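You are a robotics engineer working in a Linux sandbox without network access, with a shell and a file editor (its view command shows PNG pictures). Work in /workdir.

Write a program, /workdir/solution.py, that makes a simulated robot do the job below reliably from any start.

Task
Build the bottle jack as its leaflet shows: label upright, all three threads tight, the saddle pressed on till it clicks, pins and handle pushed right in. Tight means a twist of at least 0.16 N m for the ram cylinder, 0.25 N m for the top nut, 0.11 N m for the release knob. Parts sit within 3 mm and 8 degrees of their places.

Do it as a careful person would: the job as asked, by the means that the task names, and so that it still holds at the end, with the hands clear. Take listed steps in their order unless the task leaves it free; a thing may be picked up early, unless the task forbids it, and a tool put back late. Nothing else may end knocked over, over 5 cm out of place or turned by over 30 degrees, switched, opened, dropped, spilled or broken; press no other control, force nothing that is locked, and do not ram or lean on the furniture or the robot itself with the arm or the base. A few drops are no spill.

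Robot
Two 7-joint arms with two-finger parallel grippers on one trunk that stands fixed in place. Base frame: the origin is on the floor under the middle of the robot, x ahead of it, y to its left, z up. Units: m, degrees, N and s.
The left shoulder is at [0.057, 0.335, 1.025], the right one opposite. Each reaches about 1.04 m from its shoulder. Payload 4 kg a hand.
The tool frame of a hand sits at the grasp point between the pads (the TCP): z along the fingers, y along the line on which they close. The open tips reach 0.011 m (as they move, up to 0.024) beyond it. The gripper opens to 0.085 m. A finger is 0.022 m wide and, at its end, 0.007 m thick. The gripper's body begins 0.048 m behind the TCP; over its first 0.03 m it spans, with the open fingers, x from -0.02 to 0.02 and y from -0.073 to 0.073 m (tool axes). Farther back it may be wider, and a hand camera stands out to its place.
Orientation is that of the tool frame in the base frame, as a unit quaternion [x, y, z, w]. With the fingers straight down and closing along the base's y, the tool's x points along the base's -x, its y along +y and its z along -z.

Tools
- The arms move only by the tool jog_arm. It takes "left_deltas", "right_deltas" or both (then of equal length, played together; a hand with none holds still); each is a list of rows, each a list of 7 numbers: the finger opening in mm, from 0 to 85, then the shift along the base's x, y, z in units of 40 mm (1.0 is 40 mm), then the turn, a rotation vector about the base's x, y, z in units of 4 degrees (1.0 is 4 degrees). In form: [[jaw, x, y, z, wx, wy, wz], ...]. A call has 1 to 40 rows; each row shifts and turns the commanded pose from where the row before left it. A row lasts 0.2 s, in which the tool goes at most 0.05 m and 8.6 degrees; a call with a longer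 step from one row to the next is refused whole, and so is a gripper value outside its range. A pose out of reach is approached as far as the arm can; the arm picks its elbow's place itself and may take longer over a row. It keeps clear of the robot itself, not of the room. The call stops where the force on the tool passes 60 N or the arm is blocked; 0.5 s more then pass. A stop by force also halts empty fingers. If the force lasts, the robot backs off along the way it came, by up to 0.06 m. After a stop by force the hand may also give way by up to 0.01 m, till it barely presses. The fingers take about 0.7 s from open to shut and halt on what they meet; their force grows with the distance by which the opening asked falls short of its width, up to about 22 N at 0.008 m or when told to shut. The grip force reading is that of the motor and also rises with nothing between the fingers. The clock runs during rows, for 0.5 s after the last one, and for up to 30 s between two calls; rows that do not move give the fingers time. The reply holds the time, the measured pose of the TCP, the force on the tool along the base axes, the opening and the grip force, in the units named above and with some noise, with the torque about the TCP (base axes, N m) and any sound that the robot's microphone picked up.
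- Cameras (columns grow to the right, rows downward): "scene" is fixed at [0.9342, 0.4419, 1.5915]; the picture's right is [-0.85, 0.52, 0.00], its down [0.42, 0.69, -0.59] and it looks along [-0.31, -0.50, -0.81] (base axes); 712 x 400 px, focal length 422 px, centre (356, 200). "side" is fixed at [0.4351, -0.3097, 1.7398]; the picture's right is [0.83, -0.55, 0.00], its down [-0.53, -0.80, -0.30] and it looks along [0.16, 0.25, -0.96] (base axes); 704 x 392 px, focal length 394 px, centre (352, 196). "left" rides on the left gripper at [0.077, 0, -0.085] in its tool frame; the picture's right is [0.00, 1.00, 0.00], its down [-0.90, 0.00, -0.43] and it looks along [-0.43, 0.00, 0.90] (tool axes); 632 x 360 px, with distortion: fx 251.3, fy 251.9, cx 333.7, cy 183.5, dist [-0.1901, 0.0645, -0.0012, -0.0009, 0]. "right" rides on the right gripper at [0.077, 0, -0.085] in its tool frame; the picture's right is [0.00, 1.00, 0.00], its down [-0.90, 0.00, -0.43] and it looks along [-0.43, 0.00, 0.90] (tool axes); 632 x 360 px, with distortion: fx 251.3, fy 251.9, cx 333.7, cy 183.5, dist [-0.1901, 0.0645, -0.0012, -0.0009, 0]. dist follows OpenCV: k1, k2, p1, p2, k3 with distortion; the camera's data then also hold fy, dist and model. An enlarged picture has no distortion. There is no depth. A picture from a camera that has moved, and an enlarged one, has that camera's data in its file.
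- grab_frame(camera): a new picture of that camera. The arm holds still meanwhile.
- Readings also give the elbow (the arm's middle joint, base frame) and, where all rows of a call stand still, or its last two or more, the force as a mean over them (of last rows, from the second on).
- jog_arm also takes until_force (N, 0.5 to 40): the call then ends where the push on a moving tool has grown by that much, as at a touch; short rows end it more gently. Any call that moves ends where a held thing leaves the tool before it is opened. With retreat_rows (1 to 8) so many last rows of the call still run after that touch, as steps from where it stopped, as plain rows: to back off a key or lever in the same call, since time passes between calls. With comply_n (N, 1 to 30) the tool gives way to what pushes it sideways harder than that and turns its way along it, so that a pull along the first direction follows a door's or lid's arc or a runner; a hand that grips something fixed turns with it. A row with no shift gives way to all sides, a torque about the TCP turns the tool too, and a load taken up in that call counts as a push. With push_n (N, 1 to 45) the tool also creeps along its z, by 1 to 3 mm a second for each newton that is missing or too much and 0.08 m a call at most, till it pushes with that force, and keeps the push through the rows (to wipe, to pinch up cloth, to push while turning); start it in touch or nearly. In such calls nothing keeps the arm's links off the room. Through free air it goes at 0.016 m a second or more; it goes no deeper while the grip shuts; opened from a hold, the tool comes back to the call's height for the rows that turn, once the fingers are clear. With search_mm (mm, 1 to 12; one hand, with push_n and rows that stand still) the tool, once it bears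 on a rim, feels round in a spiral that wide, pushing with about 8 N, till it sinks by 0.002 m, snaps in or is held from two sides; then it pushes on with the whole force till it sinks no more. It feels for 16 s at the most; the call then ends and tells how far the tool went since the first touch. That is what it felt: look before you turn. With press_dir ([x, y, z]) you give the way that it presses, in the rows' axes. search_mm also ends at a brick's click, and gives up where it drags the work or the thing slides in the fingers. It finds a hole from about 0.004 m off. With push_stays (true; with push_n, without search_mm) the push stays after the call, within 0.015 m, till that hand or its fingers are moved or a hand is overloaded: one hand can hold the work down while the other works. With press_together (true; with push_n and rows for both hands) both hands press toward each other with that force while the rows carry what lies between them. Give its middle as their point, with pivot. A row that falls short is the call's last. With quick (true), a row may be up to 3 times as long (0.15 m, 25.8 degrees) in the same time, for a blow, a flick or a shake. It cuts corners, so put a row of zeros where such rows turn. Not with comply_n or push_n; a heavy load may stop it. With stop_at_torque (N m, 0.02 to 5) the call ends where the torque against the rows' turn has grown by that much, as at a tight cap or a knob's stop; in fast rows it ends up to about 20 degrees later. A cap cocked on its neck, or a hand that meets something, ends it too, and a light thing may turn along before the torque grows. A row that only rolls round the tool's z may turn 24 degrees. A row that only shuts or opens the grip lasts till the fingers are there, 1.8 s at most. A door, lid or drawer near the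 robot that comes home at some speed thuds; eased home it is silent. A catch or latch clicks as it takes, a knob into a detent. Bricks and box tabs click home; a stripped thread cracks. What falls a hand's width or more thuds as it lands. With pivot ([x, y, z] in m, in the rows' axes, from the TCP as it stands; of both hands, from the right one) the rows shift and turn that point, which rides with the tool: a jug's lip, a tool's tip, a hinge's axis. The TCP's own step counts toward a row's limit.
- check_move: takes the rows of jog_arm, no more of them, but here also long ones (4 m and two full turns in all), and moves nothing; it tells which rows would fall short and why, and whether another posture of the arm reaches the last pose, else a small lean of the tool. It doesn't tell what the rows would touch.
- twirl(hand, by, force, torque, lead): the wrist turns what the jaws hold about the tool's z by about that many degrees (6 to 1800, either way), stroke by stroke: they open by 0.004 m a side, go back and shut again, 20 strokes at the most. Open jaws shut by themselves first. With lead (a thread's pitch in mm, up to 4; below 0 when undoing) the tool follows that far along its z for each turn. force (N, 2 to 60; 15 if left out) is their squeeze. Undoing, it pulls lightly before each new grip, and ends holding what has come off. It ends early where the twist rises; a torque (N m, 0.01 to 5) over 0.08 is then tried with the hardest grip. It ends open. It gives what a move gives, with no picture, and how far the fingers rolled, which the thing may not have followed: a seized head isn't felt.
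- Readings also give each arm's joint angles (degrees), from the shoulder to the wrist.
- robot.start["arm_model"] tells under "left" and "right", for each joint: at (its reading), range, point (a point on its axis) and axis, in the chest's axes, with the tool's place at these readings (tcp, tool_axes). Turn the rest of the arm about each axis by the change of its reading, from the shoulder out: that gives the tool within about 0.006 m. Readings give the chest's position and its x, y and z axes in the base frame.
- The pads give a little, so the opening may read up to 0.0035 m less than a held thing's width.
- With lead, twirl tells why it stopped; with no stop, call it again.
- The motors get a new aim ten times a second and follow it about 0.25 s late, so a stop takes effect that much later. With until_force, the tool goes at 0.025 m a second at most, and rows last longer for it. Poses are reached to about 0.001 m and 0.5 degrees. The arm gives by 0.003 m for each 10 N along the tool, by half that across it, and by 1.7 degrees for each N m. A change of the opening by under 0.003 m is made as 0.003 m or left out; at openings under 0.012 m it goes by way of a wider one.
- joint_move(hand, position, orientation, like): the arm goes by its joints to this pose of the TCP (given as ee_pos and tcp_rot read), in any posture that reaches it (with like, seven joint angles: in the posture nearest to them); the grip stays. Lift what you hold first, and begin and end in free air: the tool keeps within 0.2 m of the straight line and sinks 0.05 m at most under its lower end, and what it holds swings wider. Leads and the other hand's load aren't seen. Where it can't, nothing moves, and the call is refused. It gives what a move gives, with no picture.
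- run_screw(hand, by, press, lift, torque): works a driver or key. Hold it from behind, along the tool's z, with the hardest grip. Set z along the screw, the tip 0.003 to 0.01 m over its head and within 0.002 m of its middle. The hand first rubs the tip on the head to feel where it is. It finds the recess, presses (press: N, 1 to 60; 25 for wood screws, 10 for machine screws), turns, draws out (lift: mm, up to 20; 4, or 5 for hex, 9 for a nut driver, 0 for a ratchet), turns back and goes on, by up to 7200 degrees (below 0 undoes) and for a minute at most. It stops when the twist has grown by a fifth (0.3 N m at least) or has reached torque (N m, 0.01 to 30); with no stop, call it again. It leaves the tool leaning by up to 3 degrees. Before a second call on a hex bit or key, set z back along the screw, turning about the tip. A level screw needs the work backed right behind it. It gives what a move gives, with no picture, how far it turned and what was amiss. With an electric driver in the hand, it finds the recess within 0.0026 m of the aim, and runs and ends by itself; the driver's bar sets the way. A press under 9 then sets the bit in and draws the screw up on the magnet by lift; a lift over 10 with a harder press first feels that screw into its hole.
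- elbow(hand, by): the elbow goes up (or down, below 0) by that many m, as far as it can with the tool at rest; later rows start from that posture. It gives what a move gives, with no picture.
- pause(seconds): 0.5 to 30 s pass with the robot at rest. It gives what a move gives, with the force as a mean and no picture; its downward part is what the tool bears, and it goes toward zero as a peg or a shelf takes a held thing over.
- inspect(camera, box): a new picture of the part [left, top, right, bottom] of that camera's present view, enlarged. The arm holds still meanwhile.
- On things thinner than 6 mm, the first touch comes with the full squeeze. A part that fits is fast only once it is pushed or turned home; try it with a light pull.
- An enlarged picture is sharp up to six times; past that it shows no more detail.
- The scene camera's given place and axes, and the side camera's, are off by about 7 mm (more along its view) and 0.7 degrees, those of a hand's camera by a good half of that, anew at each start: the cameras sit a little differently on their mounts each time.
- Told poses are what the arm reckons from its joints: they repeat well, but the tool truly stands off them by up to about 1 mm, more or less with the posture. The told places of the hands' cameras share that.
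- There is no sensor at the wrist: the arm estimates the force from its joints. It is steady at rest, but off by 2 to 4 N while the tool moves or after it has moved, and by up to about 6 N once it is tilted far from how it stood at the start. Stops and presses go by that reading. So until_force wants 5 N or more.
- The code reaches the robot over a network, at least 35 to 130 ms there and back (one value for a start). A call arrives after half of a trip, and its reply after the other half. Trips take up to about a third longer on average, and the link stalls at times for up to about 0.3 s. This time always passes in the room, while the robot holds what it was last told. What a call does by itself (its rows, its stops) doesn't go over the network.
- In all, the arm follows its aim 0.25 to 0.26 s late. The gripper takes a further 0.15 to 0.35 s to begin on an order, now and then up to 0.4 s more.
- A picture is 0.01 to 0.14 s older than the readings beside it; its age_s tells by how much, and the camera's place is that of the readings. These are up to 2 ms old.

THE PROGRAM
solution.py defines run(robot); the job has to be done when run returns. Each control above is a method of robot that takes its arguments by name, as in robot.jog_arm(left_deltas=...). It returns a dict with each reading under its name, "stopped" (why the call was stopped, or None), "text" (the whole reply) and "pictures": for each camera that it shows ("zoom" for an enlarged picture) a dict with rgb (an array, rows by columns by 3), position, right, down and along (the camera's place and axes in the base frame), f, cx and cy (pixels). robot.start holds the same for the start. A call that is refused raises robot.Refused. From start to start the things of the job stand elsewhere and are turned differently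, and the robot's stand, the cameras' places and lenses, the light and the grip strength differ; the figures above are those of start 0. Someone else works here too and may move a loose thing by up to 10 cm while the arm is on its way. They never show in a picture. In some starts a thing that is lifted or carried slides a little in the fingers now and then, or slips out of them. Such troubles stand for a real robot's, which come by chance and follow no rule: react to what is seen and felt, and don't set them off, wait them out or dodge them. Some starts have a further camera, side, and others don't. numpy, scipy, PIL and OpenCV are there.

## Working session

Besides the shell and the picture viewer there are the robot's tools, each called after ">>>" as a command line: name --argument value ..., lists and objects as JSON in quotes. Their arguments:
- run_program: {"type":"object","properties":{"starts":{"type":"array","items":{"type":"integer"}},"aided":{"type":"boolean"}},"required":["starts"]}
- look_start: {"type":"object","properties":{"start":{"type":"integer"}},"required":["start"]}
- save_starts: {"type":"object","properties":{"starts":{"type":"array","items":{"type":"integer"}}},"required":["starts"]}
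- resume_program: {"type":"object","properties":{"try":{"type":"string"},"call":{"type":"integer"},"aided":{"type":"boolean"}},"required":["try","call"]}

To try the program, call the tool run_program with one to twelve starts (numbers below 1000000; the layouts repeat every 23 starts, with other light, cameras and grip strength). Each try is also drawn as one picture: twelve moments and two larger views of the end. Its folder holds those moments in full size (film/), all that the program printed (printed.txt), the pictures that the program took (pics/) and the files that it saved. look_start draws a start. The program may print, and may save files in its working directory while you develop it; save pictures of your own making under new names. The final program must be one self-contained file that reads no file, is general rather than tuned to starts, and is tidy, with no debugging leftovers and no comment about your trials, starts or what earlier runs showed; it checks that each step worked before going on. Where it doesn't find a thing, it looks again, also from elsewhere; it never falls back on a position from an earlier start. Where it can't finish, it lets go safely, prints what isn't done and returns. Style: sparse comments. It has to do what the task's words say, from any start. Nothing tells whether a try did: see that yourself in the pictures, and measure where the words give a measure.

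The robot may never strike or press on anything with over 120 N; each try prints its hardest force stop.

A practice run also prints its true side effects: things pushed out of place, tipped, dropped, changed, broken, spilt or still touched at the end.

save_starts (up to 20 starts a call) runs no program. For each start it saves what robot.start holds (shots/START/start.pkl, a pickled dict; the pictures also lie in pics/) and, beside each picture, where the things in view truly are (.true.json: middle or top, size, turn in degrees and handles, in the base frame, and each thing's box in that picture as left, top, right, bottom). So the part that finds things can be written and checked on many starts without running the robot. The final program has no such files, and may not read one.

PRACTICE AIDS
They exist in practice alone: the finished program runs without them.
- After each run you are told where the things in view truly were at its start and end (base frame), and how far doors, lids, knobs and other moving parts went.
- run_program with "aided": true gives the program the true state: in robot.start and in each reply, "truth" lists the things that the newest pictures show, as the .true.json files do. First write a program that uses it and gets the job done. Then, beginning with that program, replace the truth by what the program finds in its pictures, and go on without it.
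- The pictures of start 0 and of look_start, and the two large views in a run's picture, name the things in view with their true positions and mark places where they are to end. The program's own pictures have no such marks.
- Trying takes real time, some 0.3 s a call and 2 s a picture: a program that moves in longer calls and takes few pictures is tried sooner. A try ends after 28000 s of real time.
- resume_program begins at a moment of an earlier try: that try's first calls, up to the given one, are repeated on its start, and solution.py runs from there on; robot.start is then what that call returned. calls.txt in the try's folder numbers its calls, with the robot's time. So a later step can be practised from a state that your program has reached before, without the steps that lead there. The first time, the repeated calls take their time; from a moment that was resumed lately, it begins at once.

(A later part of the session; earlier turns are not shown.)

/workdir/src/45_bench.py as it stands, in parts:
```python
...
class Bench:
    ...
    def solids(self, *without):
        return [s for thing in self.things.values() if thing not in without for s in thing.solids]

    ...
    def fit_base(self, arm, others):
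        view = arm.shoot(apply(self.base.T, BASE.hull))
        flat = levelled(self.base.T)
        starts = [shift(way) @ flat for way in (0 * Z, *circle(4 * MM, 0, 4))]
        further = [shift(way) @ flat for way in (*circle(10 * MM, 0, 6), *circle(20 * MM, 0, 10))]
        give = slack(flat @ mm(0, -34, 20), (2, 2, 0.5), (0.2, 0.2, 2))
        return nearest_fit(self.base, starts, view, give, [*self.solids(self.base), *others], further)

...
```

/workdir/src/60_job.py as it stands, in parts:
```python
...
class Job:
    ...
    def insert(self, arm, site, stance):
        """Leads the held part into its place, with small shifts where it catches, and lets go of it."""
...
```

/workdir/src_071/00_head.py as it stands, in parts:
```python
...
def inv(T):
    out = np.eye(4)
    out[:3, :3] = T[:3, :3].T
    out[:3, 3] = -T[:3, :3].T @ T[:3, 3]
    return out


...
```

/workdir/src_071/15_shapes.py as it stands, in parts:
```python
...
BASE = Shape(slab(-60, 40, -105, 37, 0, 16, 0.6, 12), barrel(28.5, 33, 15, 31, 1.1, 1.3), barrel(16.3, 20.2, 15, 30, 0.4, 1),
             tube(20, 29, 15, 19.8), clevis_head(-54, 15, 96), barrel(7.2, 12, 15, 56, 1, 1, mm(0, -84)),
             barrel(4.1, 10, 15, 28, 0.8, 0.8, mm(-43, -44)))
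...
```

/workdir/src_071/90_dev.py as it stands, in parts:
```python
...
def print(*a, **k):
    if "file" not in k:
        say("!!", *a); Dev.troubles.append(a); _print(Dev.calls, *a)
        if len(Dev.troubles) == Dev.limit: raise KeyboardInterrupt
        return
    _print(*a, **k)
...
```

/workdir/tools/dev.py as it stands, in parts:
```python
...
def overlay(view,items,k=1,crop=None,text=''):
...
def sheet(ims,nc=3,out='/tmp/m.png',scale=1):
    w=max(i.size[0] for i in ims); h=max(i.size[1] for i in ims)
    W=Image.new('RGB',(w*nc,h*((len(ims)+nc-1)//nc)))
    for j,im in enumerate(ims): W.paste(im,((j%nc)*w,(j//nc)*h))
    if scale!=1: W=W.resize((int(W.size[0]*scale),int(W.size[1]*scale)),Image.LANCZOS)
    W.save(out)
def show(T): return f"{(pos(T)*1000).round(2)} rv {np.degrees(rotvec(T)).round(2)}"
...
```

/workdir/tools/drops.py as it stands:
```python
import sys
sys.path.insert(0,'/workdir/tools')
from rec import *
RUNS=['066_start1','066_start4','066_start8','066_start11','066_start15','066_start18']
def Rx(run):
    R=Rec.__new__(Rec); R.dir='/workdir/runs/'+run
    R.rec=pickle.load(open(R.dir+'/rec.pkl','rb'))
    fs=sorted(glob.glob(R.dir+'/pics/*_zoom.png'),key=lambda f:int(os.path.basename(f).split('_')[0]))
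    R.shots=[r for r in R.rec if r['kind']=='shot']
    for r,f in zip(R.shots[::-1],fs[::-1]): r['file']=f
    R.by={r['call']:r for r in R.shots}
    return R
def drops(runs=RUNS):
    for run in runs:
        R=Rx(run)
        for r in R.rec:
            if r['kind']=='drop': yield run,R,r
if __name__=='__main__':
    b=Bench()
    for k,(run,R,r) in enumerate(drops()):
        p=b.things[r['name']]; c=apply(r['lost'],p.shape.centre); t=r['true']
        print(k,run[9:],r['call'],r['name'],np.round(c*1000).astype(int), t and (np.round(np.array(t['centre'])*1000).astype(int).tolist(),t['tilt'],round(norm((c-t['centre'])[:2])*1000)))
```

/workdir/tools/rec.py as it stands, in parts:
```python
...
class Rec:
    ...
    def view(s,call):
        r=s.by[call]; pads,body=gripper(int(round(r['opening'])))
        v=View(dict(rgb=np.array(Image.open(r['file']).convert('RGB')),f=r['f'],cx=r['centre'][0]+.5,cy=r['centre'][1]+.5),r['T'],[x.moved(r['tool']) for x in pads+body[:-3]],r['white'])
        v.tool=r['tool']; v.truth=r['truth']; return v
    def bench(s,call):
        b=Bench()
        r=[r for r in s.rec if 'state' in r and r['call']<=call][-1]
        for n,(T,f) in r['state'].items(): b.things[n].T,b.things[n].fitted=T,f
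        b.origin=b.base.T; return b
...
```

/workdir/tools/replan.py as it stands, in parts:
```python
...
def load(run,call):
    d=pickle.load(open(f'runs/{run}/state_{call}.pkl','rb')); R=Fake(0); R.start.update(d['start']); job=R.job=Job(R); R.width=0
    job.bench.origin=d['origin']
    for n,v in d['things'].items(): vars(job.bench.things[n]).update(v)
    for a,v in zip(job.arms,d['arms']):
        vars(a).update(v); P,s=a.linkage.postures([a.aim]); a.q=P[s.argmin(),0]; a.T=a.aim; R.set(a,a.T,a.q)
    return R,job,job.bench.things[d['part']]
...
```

View /workdir/runs/071_start105/film.png

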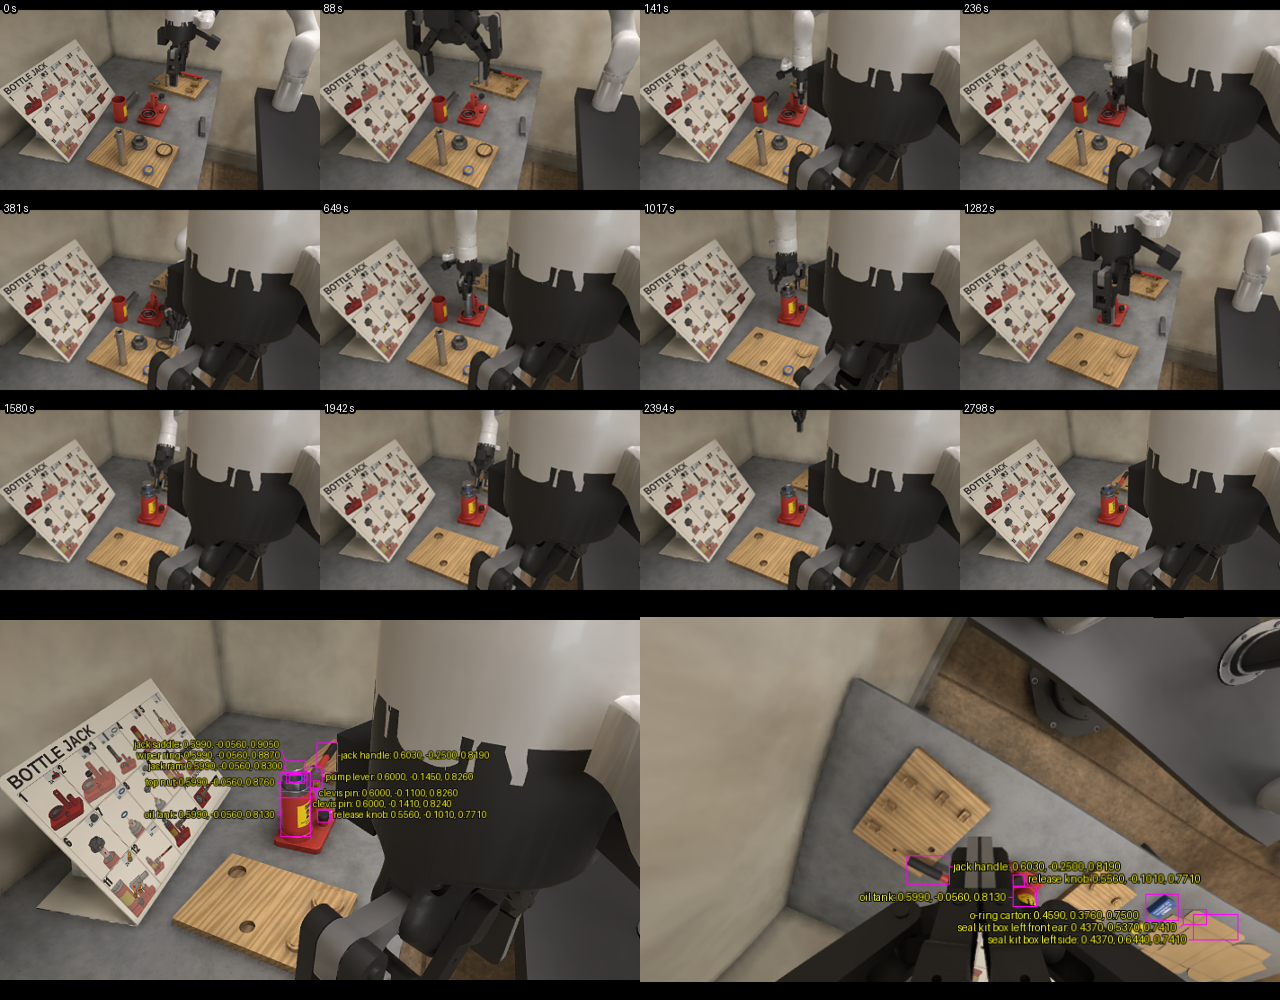

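```bash
cd /workdir && cat > tools/ps.py <<'EOF'
import sys,glob,os
from PIL import Image,ImageDraw
run=sys.argv[1]; ims=[]
fs=sorted(glob.glob(f'/workdir/runs/{run}/pics/*_zoom.png'),key=lambda f:int(os.path.basename(f).split('_')[0]))
ins=[int(c.split()[0]) for c in open(f'/workdir/runs/{run}/calls.txt') if c.split()[3]=='inspect']
by=dict(zip(ins[::-1],fs[::-1]))
for c in map(int,sys.argv[2:]):
    c=min(by,key=lambda k:abs(k-c)); im=Image.open(by[c]).convert('RGB').rotate(180); ImageDraw.Draw(im).text((3,3),str(c),fill=(255,255,0)); ims.append(im)
nc=min(3,len(ims)); w,h=ims[0].size; W=Image.new('RGB',(w*nc,h*((len(ims)+nc-1)//nc)))
for j,im in enumerate(ims): W.paste(im,((j%nc)*w,(j//nc)*h))
W.save('/tmp/m.png')
EOF
python3 tools/ps.py 071_start105 587 599 610 623 624 625 668 669 719
```

```text
(no output)
```

View /tmp/m.png

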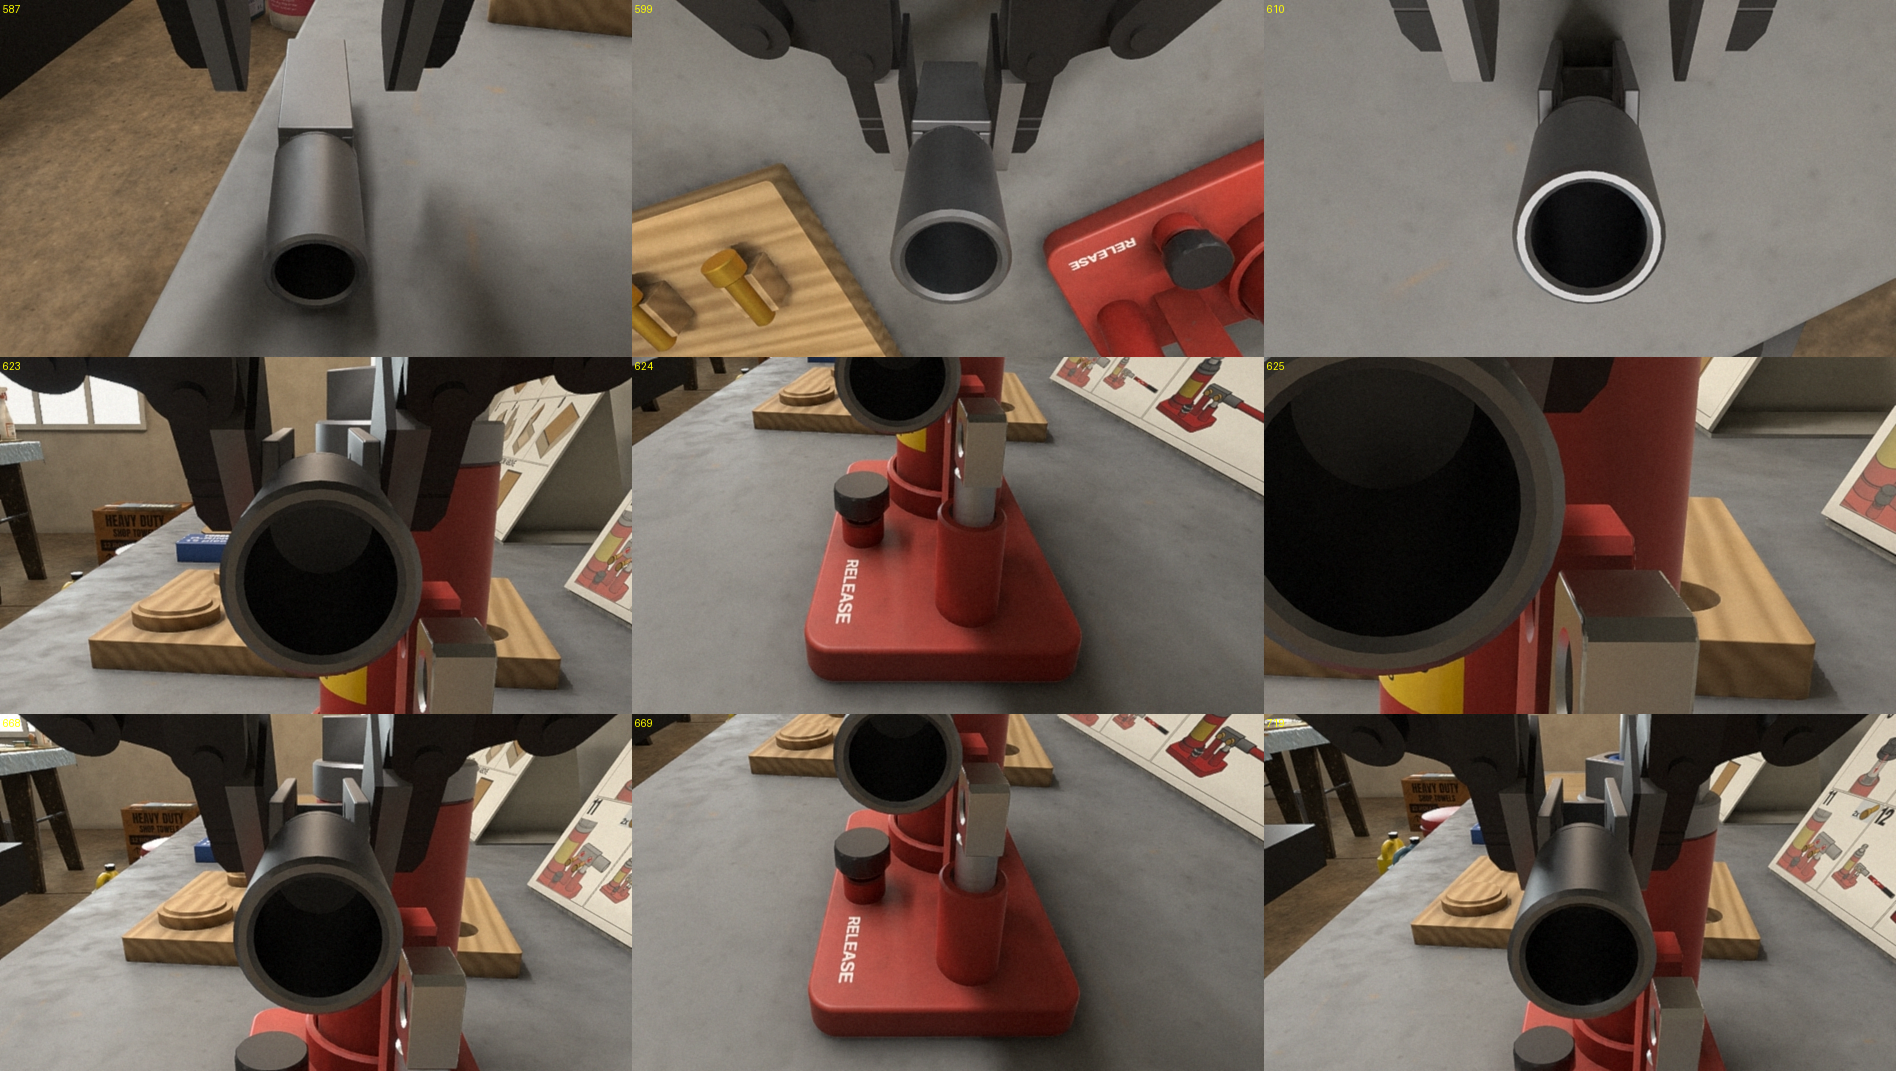

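```bash
cd /workdir && cat > tools/pl.py <<'EOF'
import json,glob,os,sys
import numpy as np
run=sys.argv[1]
fs=sorted(glob.glob(f'runs/{run}/pics/*_zoom.json'),key=lambda f:int(os.path.basename(f).split('_')[0]))
calls=[l.split() for l in open(f'runs/{run}/calls.txt')]
ins=[c for c in calls if c[3]=='inspect']; last=None
for f,c in list(zip(fs,ins)):
    if int(sys.argv[2])<=int(c[0])<=int(sys.argv[3]):
        j=json.load(open(f))
        if j['position'][2]>1.15: 
            if last!='s': print(c[0],'survey')
            last='s'; continue
        last=None; print(c[0],c[1],np.round(j['position'],3),np.round(j['along'],2),round(j['f']))
EOF
python3 tools/pl.py 071_start107 170 300; echo; python3 tools/pl.py 071_start107 650 784
```

```text
170 382.1 [ 0.502 -0.131  0.92 ] [ 0.57  0.09 -0.82] 605
172 383.2 [ 0.503 -0.131  0.904] [ 0.57  0.09 -0.82] 605
173 383.4 [ 0.503 -0.131  0.904] [ 0.57  0.09 -0.82] 322
174 384.4 [ 0.503 -0.131  0.905] [ 0.57  0.09 -0.82] 658
185 405.3 [ 0.646 -0.047  0.931] [-0.27 -0.34 -0.9 ] 356
194 420.8 [ 0.644 -0.046  0.932] [-0.26 -0.34 -0.9 ] 358
195 421.1 [ 0.644 -0.047  0.932] [-0.26 -0.34 -0.9 ] 882
202 432.6 [ 0.484 -0.216  0.909] [-0.07  0.32 -0.94] 373
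213 452.5 [ 0.489 -0.045  0.873] [ 0.82 -0.47 -0.33] 272
215 453.6 [ 0.489 -0.045  0.858] [ 0.82 -0.47 -0.33] 272
216 454.0 [ 0.489 -0.045  0.858] [ 0.82 -0.47 -0.33] 313
217 455.2 [ 0.489 -0.045  0.858] [ 0.82 -0.47 -0.33] 935
226 472.5 [ 0.522 -0.109  0.999] [ 0.43  0.01 -0.9 ] 707
227 473.6 [ 0.522 -0.109  0.999] [ 0.43  0.01 -0.9 ] 707
228 survey
266 528.3 [ 0.521 -0.107  1.   ] [ 0.43  0.   -0.9 ] 708
267 529.5 [ 0.521 -0.107  1.   ] [ 0.43  0.   -0.9 ] 707
268 530.7 [ 0.521 -0.107  1.   ] [ 0.43  0.   -0.9 ] 680
276 650.1 [ 0.521 -0.108  1.001] [ 0.43  0.01 -0.9 ] 714
277 650.5 [ 0.521 -0.108  1.001] [ 0.43  0.01 -0.9 ] 691
284 661.4 [0.611 0.232 0.94 ] [ 0.12 -0.64 -0.76] 453
292 674.3 [ 0.561 -0.045  1.047] [ 0.33 -0.55 -0.76] 323
294 675.3 [ 0.561 -0.045  1.032] [ 0.33 -0.55 -0.76] 323
295 675.5 [ 0.562 -0.045  1.031] [ 0.33 -0.55 -0.77] 467
296 675.8 [ 0.562 -0.045  1.031] [ 0.33 -0.55 -0.77] 875

650 1347.5 [ 0.59  -0.19   0.985] [-0.18 -0.01 -0.98] 930
656 1358.0 [ 0.436 -0.44   0.921] [ 0.42  0.04 -0.9 ] 301
668 1382.0 [ 0.599 -0.258  0.931] [-0.   -0.43 -0.9 ] 256
670 1383.0 [ 0.599 -0.242  0.93 ] [-0.   -0.43 -0.9 ] 256
671 1383.2 [ 0.599 -0.242  0.93 ] [-0.   -0.43 -0.9 ] 332
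672 1383.5 [ 0.599 -0.242  0.93 ] [-0.   -0.43 -0.9 ] 713
676 1393.5 [ 0.599 -0.195  0.97 ] [ 0.01 -0.43 -0.9 ] 669
677 1393.8 [ 0.598 -0.195  0.97 ] [ 0.01 -0.43 -0.9 ] 332
682 1399.8 [ 0.604 -0.391  0.972] [-0.   -0.1  -0.99] 814
688 1410.0 [ 0.603 -0.39   0.973] [-0.   -0.1  -0.99] 823
689 1410.7 [ 0.603 -0.39   0.972] [-0.   -0.1  -0.99] 390
692 1412.6 [ 0.604 -0.392  0.969] [-0.   -0.09 -1.  ] 833
698 1422.8 [ 0.603 -0.392  0.97 ] [-0.   -0.09 -1.  ] 841
699 1423.6 [ 0.603 -0.392  0.97 ] [-0.   -0.09 -1.  ] 392
702 1425.4 [ 0.603 -0.392  0.969] [-0.   -0.09 -1.  ] 824
708 1435.8 [ 0.604 -0.392  0.97 ] [-0.   -0.09 -1.  ] 832
709 1436.6 [ 0.604 -0.392  0.969] [-0.01 -0.09 -1.  ] 390
714 1441.8 [ 0.6   -0.236  0.967] [ 0.01 -0.34 -0.94] 271
721 1451.7 [ 0.599 -0.286  0.93 ] [ 0.   -0.43 -0.9 ] 222
723 1452.8 [ 0.6  -0.27  0.93] [ 0.   -0.43 -0.9 ] 222
724 1453.0 [ 0.6  -0.27  0.93] [ 0.   -0.43 -0.9 ] 285
725 1453.8 [ 0.6  -0.27  0.93] [ 0.   -0.43 -0.9 ] 652
740 survey
770 1522.8 [ 0.601 -0.392  0.969] [ 0.   -0.08 -1.  ] 848
776 1533.1 [ 0.6   -0.392  0.97 ] [ 0.01 -0.08 -1.  ] 848
777 1533.8 [ 0.6   -0.392  0.969] [ 0.   -0.08 -1.  ] 390
```

```bash
cd /workdir && python3 tools/ps.py 071_start107 226 227 266 268 676 677 689 709 777 714 723 770
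```

```text
(no output)
```

View /tmp/m.png

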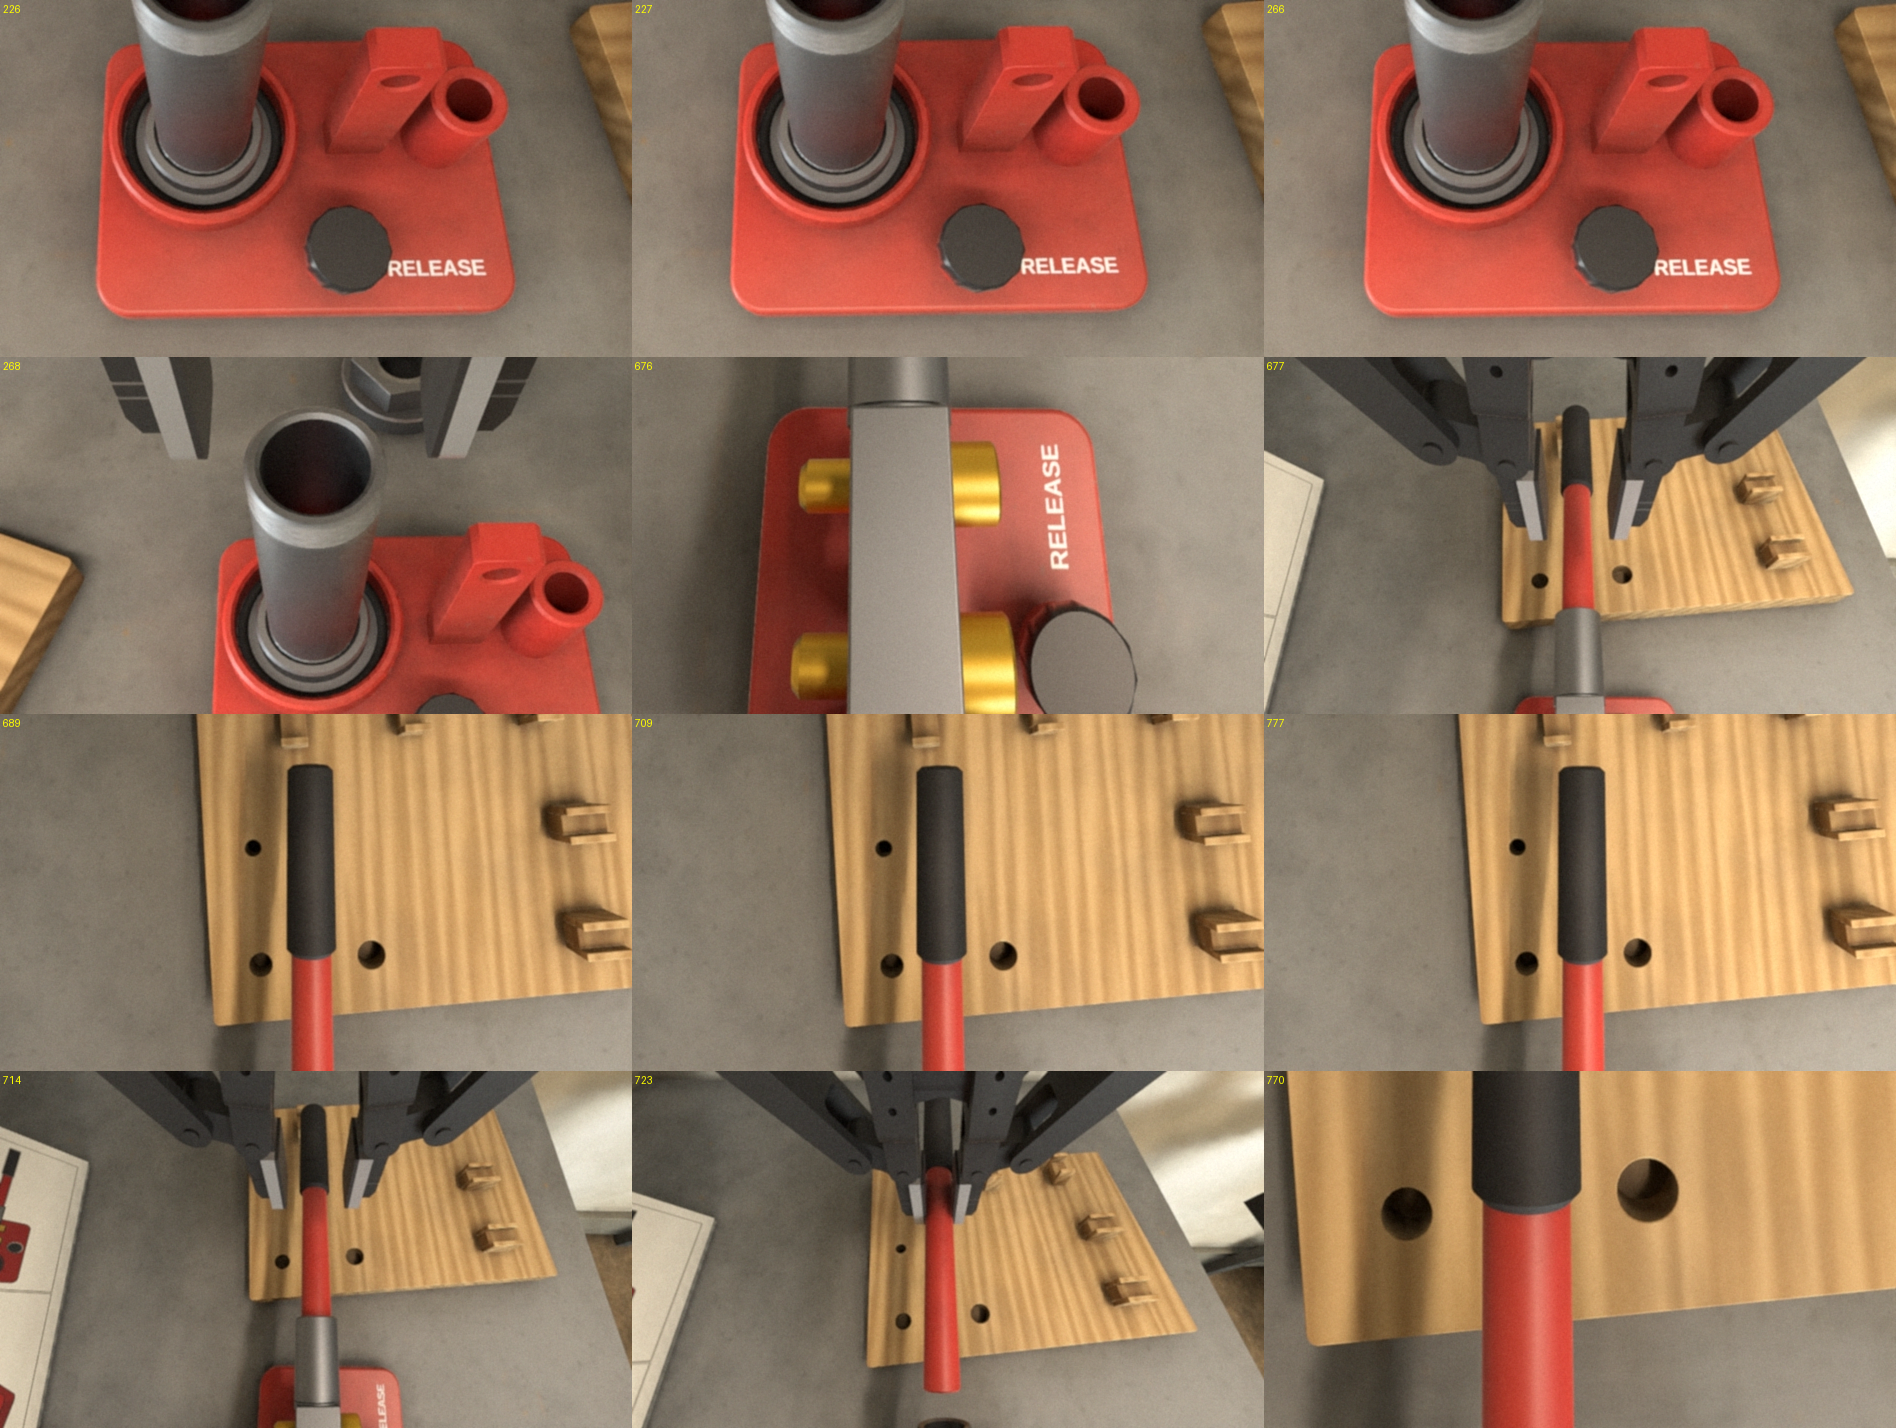

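```bash
cd /workdir && for f in runs/069*/log.txt runs/070*/log.txt; do echo -n "$(basename $(dirname $f)) "; grep "press handle\|height handle" $f | awk '{ if ($3=="press") printf "P%s:%s ", $5,$6; else printf "h%s(%s %s %s %s) ", $5,$6,$7,$8,$9 }'; echo; done; for f in runs/069*/log.txt runs/070*/log.txt; do grep "press p.* pin\|height p.* pin" $f | awk '{ if ($3=="press") printf "P%s:%s ", $6,$7; else printf "h%s ", $6 }'; echo; done
```

```text
069_start46 h1.9(s0.87/0.87x2 e[-0.1 -1.5 -0.5]) P0:0.2 h0.5(s0.91/0.91x3 e[-0.2 -0.2 -0.1]) 
069_start47 h2.7(s0.84/0.84x2 e[-0.1 -0.9 -1.) P0:0.2 h1.6(s0.9/0.9x3 e[ 0.2 -0.9) 
069_start48 h2.3(s0.84/0.84x2 e[-0.3 -1.4 -1.4]) P0:1.0 h1.8(s0.84/0.84x3 e[-0.4 -0.9 -0.5]) 
069_start49 h2.6(s0.91/0.91x2 e[-0.2 -1.2 -1.) P0:1.4 h2.0(s0.85/0.85x3 e[-0.6 -0.7 -0.1]) P10:1.3 h1.5(s0.85/0.85x3 e[ 0. -0.1) 
069_start50 h2.3(s0.84/0.84x2 e[-0.2 -0.5 -1.) P0:1.3 h1.7(s0.84/0.84x3 e[-0. 0.2 -0.9]) 
069_start51 h2.6(s0.83/0.83x2 e[ 0. -1.) P0:1.0 h1.7(s0.86/0.86x3 e[ 0.2 -0.2) 
069_start52 h3.5(s0.84/0.85x2 e[-0.7 0.6 -0.2]) P0:2.8 h3.7(s0.88/0.88x3 e[ 0.9 0.4) P10:0.4 h1.1(s0.88/0.88x3 e[ 1.1 -0.) 
069_start53 h2.2(s0.9/0.9x2 e[ 0.5 -0.8) P0:0.6 h1.3(s0.84/0.84x3 e[ 0.1 0.1) 
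069_start54 h1.7(s0.9/0.9x2 e[ 0.3 -1.) P0:-0.3 h0.7(s0.86/0.86x3 e[-0.2 0.1 -1.) 
069_start55 h2.2(s0.83/0.83x2 e[-0.2 -0.8 -0.6]) P0:0.7 h1.5(s0.86/0.86x3 e[ 0.4 -0.2) 
069_start56 
069_start57 h2.0(s0.92/0.92x2 e[-0.4 -0.8 -0.6]) P0:0.3 h1.1(s0.86/0.86x3 e[-0.6 0. -0.5]) 
070_start58 h2.6(s0.89/0.9x2 e[ 0.6 -1.8) P0:0.7 h1.0(s0.86/0.86x3 e[-0.4 -0.2 -1.) 
070_start59 h2.7(s0.82/0.82x2 e[ 0.3 -1.2) P0:0.9 h1.6(s0.82/0.83x3 e[ 0.6 -0.1) 
070_start60 h2.8(s0.83/0.83x2 e[-0.2 -1.4 -0.9]) P0:0.4 h1.4(s0.85/0.86x3 e[-0.4 -0. -0.8]) 
070_start61 h1.9(s0.79/0.79x2 e[ 0.4 -0.7) P0:0.1 h1.2(s0.88/0.88x3 e[-0.3 -0.1 0.1]) 
070_start62 h3.0(s0.82/0.82x2 e[ 0.4 -0.6) P0:0.7 h1.4(s0.84/0.84x3 e[-0.7 0.9 -0.4]) 
070_start63 h3.3(s0.7/0.87x2 e[-0.4 -1.5 -1.5]) P0:1.2 h1.4(s0.8/0.81x3 e[-0.6 0.3 -0.8]) 
070_start64 h1.7(s0.87/0.87x2 e[-0.1 -2.1 -0.) P0:-0.4 h0.4(s0.84/0.85x3 e[-1.1 -0.8 -0.9]) 
070_start65 h1.9(s0.9/0.9x2 e[-0.8 -0.7 -0.7]) P0:0.4 h0.7(s0.92/0.92x3 e[-0.2 0.4 0.1]) 
070_start66 h2.3(s0.9/0.9x2 e[-0.2 -0.8 -1.) P0:0.8 h1.5(s0.85/0.85x3 e[-0.4 -0. -0.3]) 
070_start67 h2.5(s0.85/0.87x2 e[-0.5 -1.4 -0.9]) P0:0.6 h1.4(s0.82/0.83x3 e[-0.4 -0.3 -0.3]) 
070_start68 h2.2(s0.79/0.79x2 e[-0.9 -0.4 -0.4]) P0:1.1 h1.1(s0.88/0.88x3 e[-0.8 0.5 -0.1]) 
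070_start79 h2.6(s0.84/0.84x2 e[-0.1 -1. -0.9]) P0:0.6 h0.8(s0.83/0.84x3 e[-0.1 0.8 -0.7]) 
h7.2 P0:-1.2 h-0.6 h7.1 P0:-1.7 h-1.4 
h7.6 P0:-1.1 h-0.4 h6.8 P0:-1.7 h-0.9 
h7.2 P0:-0.7 h-0.4 h7.4 P0:-0.9 h-0.7 
h8.5 P0:-0.9 h-0.3 h7.0 P0:-1.0 h0.2 
h7.0 P0:-0.6 h-0.1 h7.1 P0:-0.6 h-0.5 
h7.0 P0:-0.7 h-0.3 h6.8 P0:-1.6 h-0.8 
h8.1 P0:0.0 h-0.4 h7.2 P0:-1.3 h-0.3 
h6.8 P0:-0.4 h-0.2 h9.0 P0:-1.1 h0.3 
h8.2 P0:-1.1 h-0.3 h7.4 P0:-1.3 h-0.1 
h7.6 P0:-0.5 h0.0 h7.5 P0:-1.0 h-0.6 

h7.9 P0:-1.1 h-0.3 h7.4 P0:-1.2 h-0.6 
h7.4 P0:0.1 h0.1 h7.5 P0:-0.1 h-0.2 
h7.7 P0:-1.0 h-0.2 h7.3 P0:-1.2 h-0.3 
h7.6 P0:-0.7 h-0.3 h7.1 P0:-1.6 h-0.7 
h7.6 P0:-1.3 h-0.5 h7.4 P0:-1.9 h-0.4 
h7.0 P0:-1.0 h-0.5 h7.9 P0:-0.5 h-0.4 
h7.4 P0:-0.8 h-0.1 h7.8 P0:-1.0 h-0.4 
h8.0 P0:-1.3 h-0.4 h7.4 P0:-1.9 h-0.9 
h7.1 P0:-0.8 h-0.4 h7.3 P0:-1.7 h-0.6 
h7.4 P0:-0.5 h-0.4 h8.3 P0:-1.3 h0.2 
h7.2 P0:-0.3 h-0.1 h7.3 P0:-1.1 h-0.1 
h7.5 P0:-0.9 h-0.4 h7.3 P0:-1.7 h-0.2 
h7.6 P0:-0.7 h-0.2 h8.2 P0:-1.2 h-0.5 
```

```bash
cd /workdir && cat runs/069*/log.txt runs/070*/log.txt | grep "   base s" | sed 's/.*base s[0-9.]*\/\([0-9.]*\)x.*/\1/' | python3 -c "
import sys,numpy as np
a=np.array([float(x) for x in sys.stdin]); print(len(a),np.histogram(a,[0,.2,.3,.36,.42,.46,.5,.55,.6,.7,1])[0])"; grep -H "   base s" runs/069*/log.txt runs/070*/log.txt | awk '{split($5,a,"[/x]"); if (a[2]<0.5) print}' | cut -c6-150 | head -50
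```

```text
1111 [ 50   0   0   0   2   5  24 134 609 287]
069_start46/log.txt: 700  1399   base s0.0/0.0x22 moved [0. 0. 0.] yaw 3.3 e[-0.3 -1.3 -0. ] y-87 t0
069_start46/log.txt: 706  1410   base s0.0/0.0x22 moved [0. 0. 0.] yaw 3.3 e[-0.3 -1.3 -0. ] y-87 t0
069_start47/log.txt: 779  1592   base s0.0/0.0x22 moved [0. 0. 0.] yaw -0.0 e[ 0.2  0.1 -0. ] y-90 t0
069_start47/log.txt: 785  1602   base s0.0/0.0x22 moved [0. 0. 0.] yaw -0.0 e[ 0.2  0.1 -0. ] y-90 t0
069_start48/log.txt: 620  1339   base s0.0/0.0x22 moved [0. 0. 0.] yaw -1.7 e[-0.2 -0.4 -0. ] y-92 t0
069_start48/log.txt: 626  1349   base s0.0/0.0x22 moved [0. 0. 0.] yaw -1.7 e[-0.2 -0.4 -0. ] y-92 t0
069_start49/log.txt: 695  1503   base s0.0/0.0x22 moved [0. 0. 0.] yaw -0.0 e[-0.2 -0.2  0. ] y-90 t0
069_start49/log.txt: 701  1514   base s0.0/0.0x22 moved [0. 0. 0.] yaw -0.0 e[-0.2 -0.2  0. ] y-90 t0
069_start49/log.txt: 705  1516   base s0.0/0.0x22 moved [0. 0. 0.] yaw -0.0 e[-0.2 -0.2  0. ] y-90 t0
069_start49/log.txt: 711  1526   base s0.0/0.0x22 moved [0. 0. 0.] yaw -0.0 e[-0.2 -0.2  0. ] y-90 t0
069_start50/log.txt: 675  1390   base s0.0/0.0x22 moved [0. 0. 0.] yaw -0.0 e[0.2 0.3 0. ] y-90 t0
069_start50/log.txt: 681  1400   base s0.0/0.0x22 moved [0. 0. 0.] yaw -0.0 e[0.2 0.3 0. ] y-90 t0
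069_start51/log.txt: 767  1602   base s0.0/0.0x22 moved [0. 0. 0.] yaw 2.9 e[ 0.1  0.1 -0. ] y-87 t0
069_start51/log.txt: 773  1612   base s0.0/0.0x22 moved [0. 0. 0.] yaw 2.9 e[ 0.1  0.1 -0. ] y-87 t0
069_start52/log.txt: 712  1486   base s0.0/0.0x22 moved [0. 0. 0.] yaw 0.2 e[ 0.4  0.6 -0. ] y-89 t0
069_start52/log.txt: 718  1497   base s0.0/0.0x22 moved [0. 0. 0.] yaw 0.2 e[ 0.4  0.6 -0. ] y-89 t0
069_start52/log.txt: 721  1498   base s0.0/0.0x22 moved [0. 0. 0.] yaw 0.2 e[ 0.4  0.6 -0. ] y-89 t0
069_start52/log.txt: 729  1511   base s0.0/0.0x22 moved [0. 0. 0.] yaw 0.2 e[ 0.4  0.6 -0. ] y-89 t0
069_start53/log.txt: 702  1429   base s0.0/0.0x22 moved [0. 0. 0.] yaw 1.7 e[ 0.2  0.4 -0. ] y-88 t0
069_start53/log.txt: 708  1440   base s0.0/0.0x22 moved [0. 0. 0.] yaw 1.7 e[ 0.2  0.4 -0. ] y-88 t0
069_start54/log.txt: 798  1626   base s0.0/0.0x22 moved [0. 0. 0.] yaw -0.2 e[-0.  -0.8 -0.1] y-90 t0
069_start54/log.txt: 804  1636   base s0.0/0.0x22 moved [0. 0. 0.] yaw -0.2 e[-0.  -0.8 -0.1] y-90 t0
069_start55/log.txt: 281   567   base s0.47/0.47x22 moved [ 0.5  0.3 -0. ] yaw 3.4 e[ 0.6  0.3 -0. ] y-85 t0
069_start55/log.txt: 676  1440   base s0.46/0.47x22 moved [1.8 0.4 0.1] yaw 3.9 e[2.1 0.7 0. ] y-86 t0
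069_start55/log.txt: 687  1454   base s0.0/0.0x22 moved [0. 0. 0.] yaw 4.4 e[-0.1  0.3 -0. ] y-86 t0
069_start55/log.txt: 693  1464   base s0.0/0.0x22 moved [0. 0. 0.] yaw 4.4 e[ 0.9  0.3 -0. ] y-86 t0
069_start56/log.txt: 369   696   base s0.45/0.45x22 moved [ 1.  -2.4  1.2] yaw 6.3 e[ 0.4 -2.4  1.2] y-84 t0
069_start56/log.txt: 404   759   base s0.43/0.48x22 moved [-0.6  1.3 -0.6] yaw 5.6 e[-0.4 -1.2  0.5] y-84 t0
069_start57/log.txt: 836  1770   base s0.0/0.0x22 moved [0. 0. 0.] yaw 0.1 e[-0.4 -0.5  0. ] y-90 t0
069_start57/log.txt: 842  1780   base s0.0/0.0x22 moved [0. 0. 0.] yaw 0.1 e[-0.4 -0.5  0. ] y-90 t0
070_start58/log.txt: 777  1612   base s0.0/0.0x22 moved [0. 0. 0.] yaw 6.7 e[ 0.2 -0.3  0. ] y-83 t0
070_start58/log.txt: 783  1623   base s0.0/0.0x22 moved [0. 0. 0.] yaw 6.7 e[ 0.2 -0.3  0. ] y-83 t0
070_start59/log.txt: 227   458   base s0.48/0.48x22 moved [-0.4  0.5 -0.1] yaw -0.5 e[-0.6 -0.1 -0. ] y-90 t0
070_start59/log.txt: 612  1315   base s0.0/0.0x22 moved [0. 0. 0.] yaw -0.0 e[-0.1 -0.1 -0. ] y-90 t0
070_start59/log.txt: 618  1326   base s0.0/0.0x22 moved [0. 0. 0.] yaw -0.0 e[-0.1 -0.1 -0. ] y-90 t0
070_start60/log.txt: 712  1504   base s0.0/0.0x22 moved [0. 0. 0.] yaw 0.7 e[-0.4 -0.3  0. ] y-89 t0
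070_start60/log.txt: 718  1515   base s0.0/0.0x22 moved [0. 0. 0.] yaw 0.7 e[-0.4 -0.3  0. ] y-89 t0
070_start61/log.txt: 617  1337   base s0.0/0.02x22 moved [0. 0. 0.] yaw -1.1 e[ 0.3 -0.1 -0. ] y-91 t0
070_start61/log.txt: 623  1348   base s0.0/0.02x22 moved [0. 0. 0.] yaw -1.1 e[ 0.3 -0.1 -0. ] y-91 t0
070_start62/log.txt: 260   511   base s0.43/0.45x22 moved [-2.4 -0.9 -0.3] yaw 3.9 e[-1.8 -0.5 -0.3] y-86 t0
070_start62/log.txt: 294   544   base s0.38/0.49x22 moved [-1.7  0.9 -0.4] yaw 4.8 e[-2.2 -0.7 -0.7] y-84 t0
070_start62/log.txt: 731  1456   base s0.0/0.0x22 moved [0. 0. 0.] yaw 5.8 e[-0.7  0.7  0. ] y-84 t0
070_start62/log.txt: 737  1466   base s0.0/0.0x22 moved [0. 0. 0.] yaw 5.8 e[-0.7  0.7  0. ] y-84 t0
070_start63/log.txt: 696  1479   base s0.0/0.0x22 moved [0. 0. 0.] yaw 0.3 e[-0.4  0.   0. ] y-90 t0
070_start63/log.txt: 702  1489   base s0.0/0.0x22 moved [0. 0. 0.] yaw 0.3 e[-0.4  0.   0. ] y-90 t0
070_start64/log.txt: 713  1556   base s0.0/0.0x22 moved [0. 0. 0.] yaw 0.0 e[-0.6 -2.  -0.1] y-90 t0
070_start64/log.txt: 719  1566   base s0.0/0.0x22 moved [0. 0. 0.] yaw 0.0 e[-0.6 -2.  -0.1] y-90 t0
070_start65/log.txt: 620  1321   base s0.0/0.0x22 moved [0. 0. 0.] yaw 0.0 e[-0.2 -0.5 -0. ] y-90 t0
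070_start65/log.txt: 626  1331   base s0.0/0.0x22 moved [0. 0. 0.] yaw 0.0 e[-0.2 -0.5 -0. ] y-90 t0
070_start66/log.txt: 760  1569   base s0.0/0.0x22 moved [0. 0. 0.] yaw 3.0 e[-0.2  0.1 -0. ] y-87 t0
```

```bash
cd /workdir && export OMP_NUM_THREADS=1 OPENBLAS_NUM_THREADS=1; grep -n "def sureplot" -A22 tools/dev.py; cat > /tmp/t.py <<'EOF'
import sys; sys.path.insert(0,'tools')
from drops import *
ims=[]
for run,call in (('070_start62',260),('069_start56',369),('070_start59',227),('069_start55',676)):
    R=Rx(run); b=R.bench(call); v=R.view(call)
    class A:
        def shoot(s,*a): return v
    f=b.fit_base(A(),[])
    print(run,round(f.score,2),round(f.length,3),show(inv(b.base.T)@f.T))
    ims.append(overlay(v,[(BASE,f.T,b.solids(b.base))],k=1))
sheet(ims,2,scale=1.4)
EOF
python3 /tmp/t.py
```

```text
150:def sureplot(v,shape,T,others=(),k=2,spread=0.3,text=''):
151-    e=shape.seen(T,v.eye,[*v.screens,*others]); ins=v.lay(T,e)[4]; J,off,w,sure=match(v,T,e,spread*MM)
152-    im=Image.fromarray(v.rgb).resize((v.size[0]*k,v.size[1]*k),Image.BICUBIC); d=ImageDraw.Draw(im)
153-    uv=(v.project(apply(T,e.at[ins]))[0]+.5)*k
154-    for (x,y),s in zip(uv,sure): d.rectangle([x-1,y-1,x,y],fill=(int(255*(1-s)),int(255*s),0 if s>.3 else 255))
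155-    if len(uv):
156-        c=(uv.min(0)+uv.max(0))/2; h=np.ptp(uv,axis=0)/2+25; im=im.crop([*(c-h).astype(int),*(c+h).astype(int)])
157-    im=im.rotate(180); ImageDraw.Draw(im).text((3,3),text,fill=(255,255,0)); return im
070_start62 0.41 1.73 [-2.48 -0.68 -0.26] rv [ 0.31  0.42 -0.64]
069_start56 0.45 1.178 [ 0.69 -2.47  1.22] rv [ 0.11 -0.19  0.09]
070_start59 0.45 1.649 [-0.4   0.5  -0.14] rv [ 0.07  0.5  -0.66]
069_start55 0.46 0.12 [1.82 0.31 0.08] rv [ 0.06  0.08 -0.42]
```

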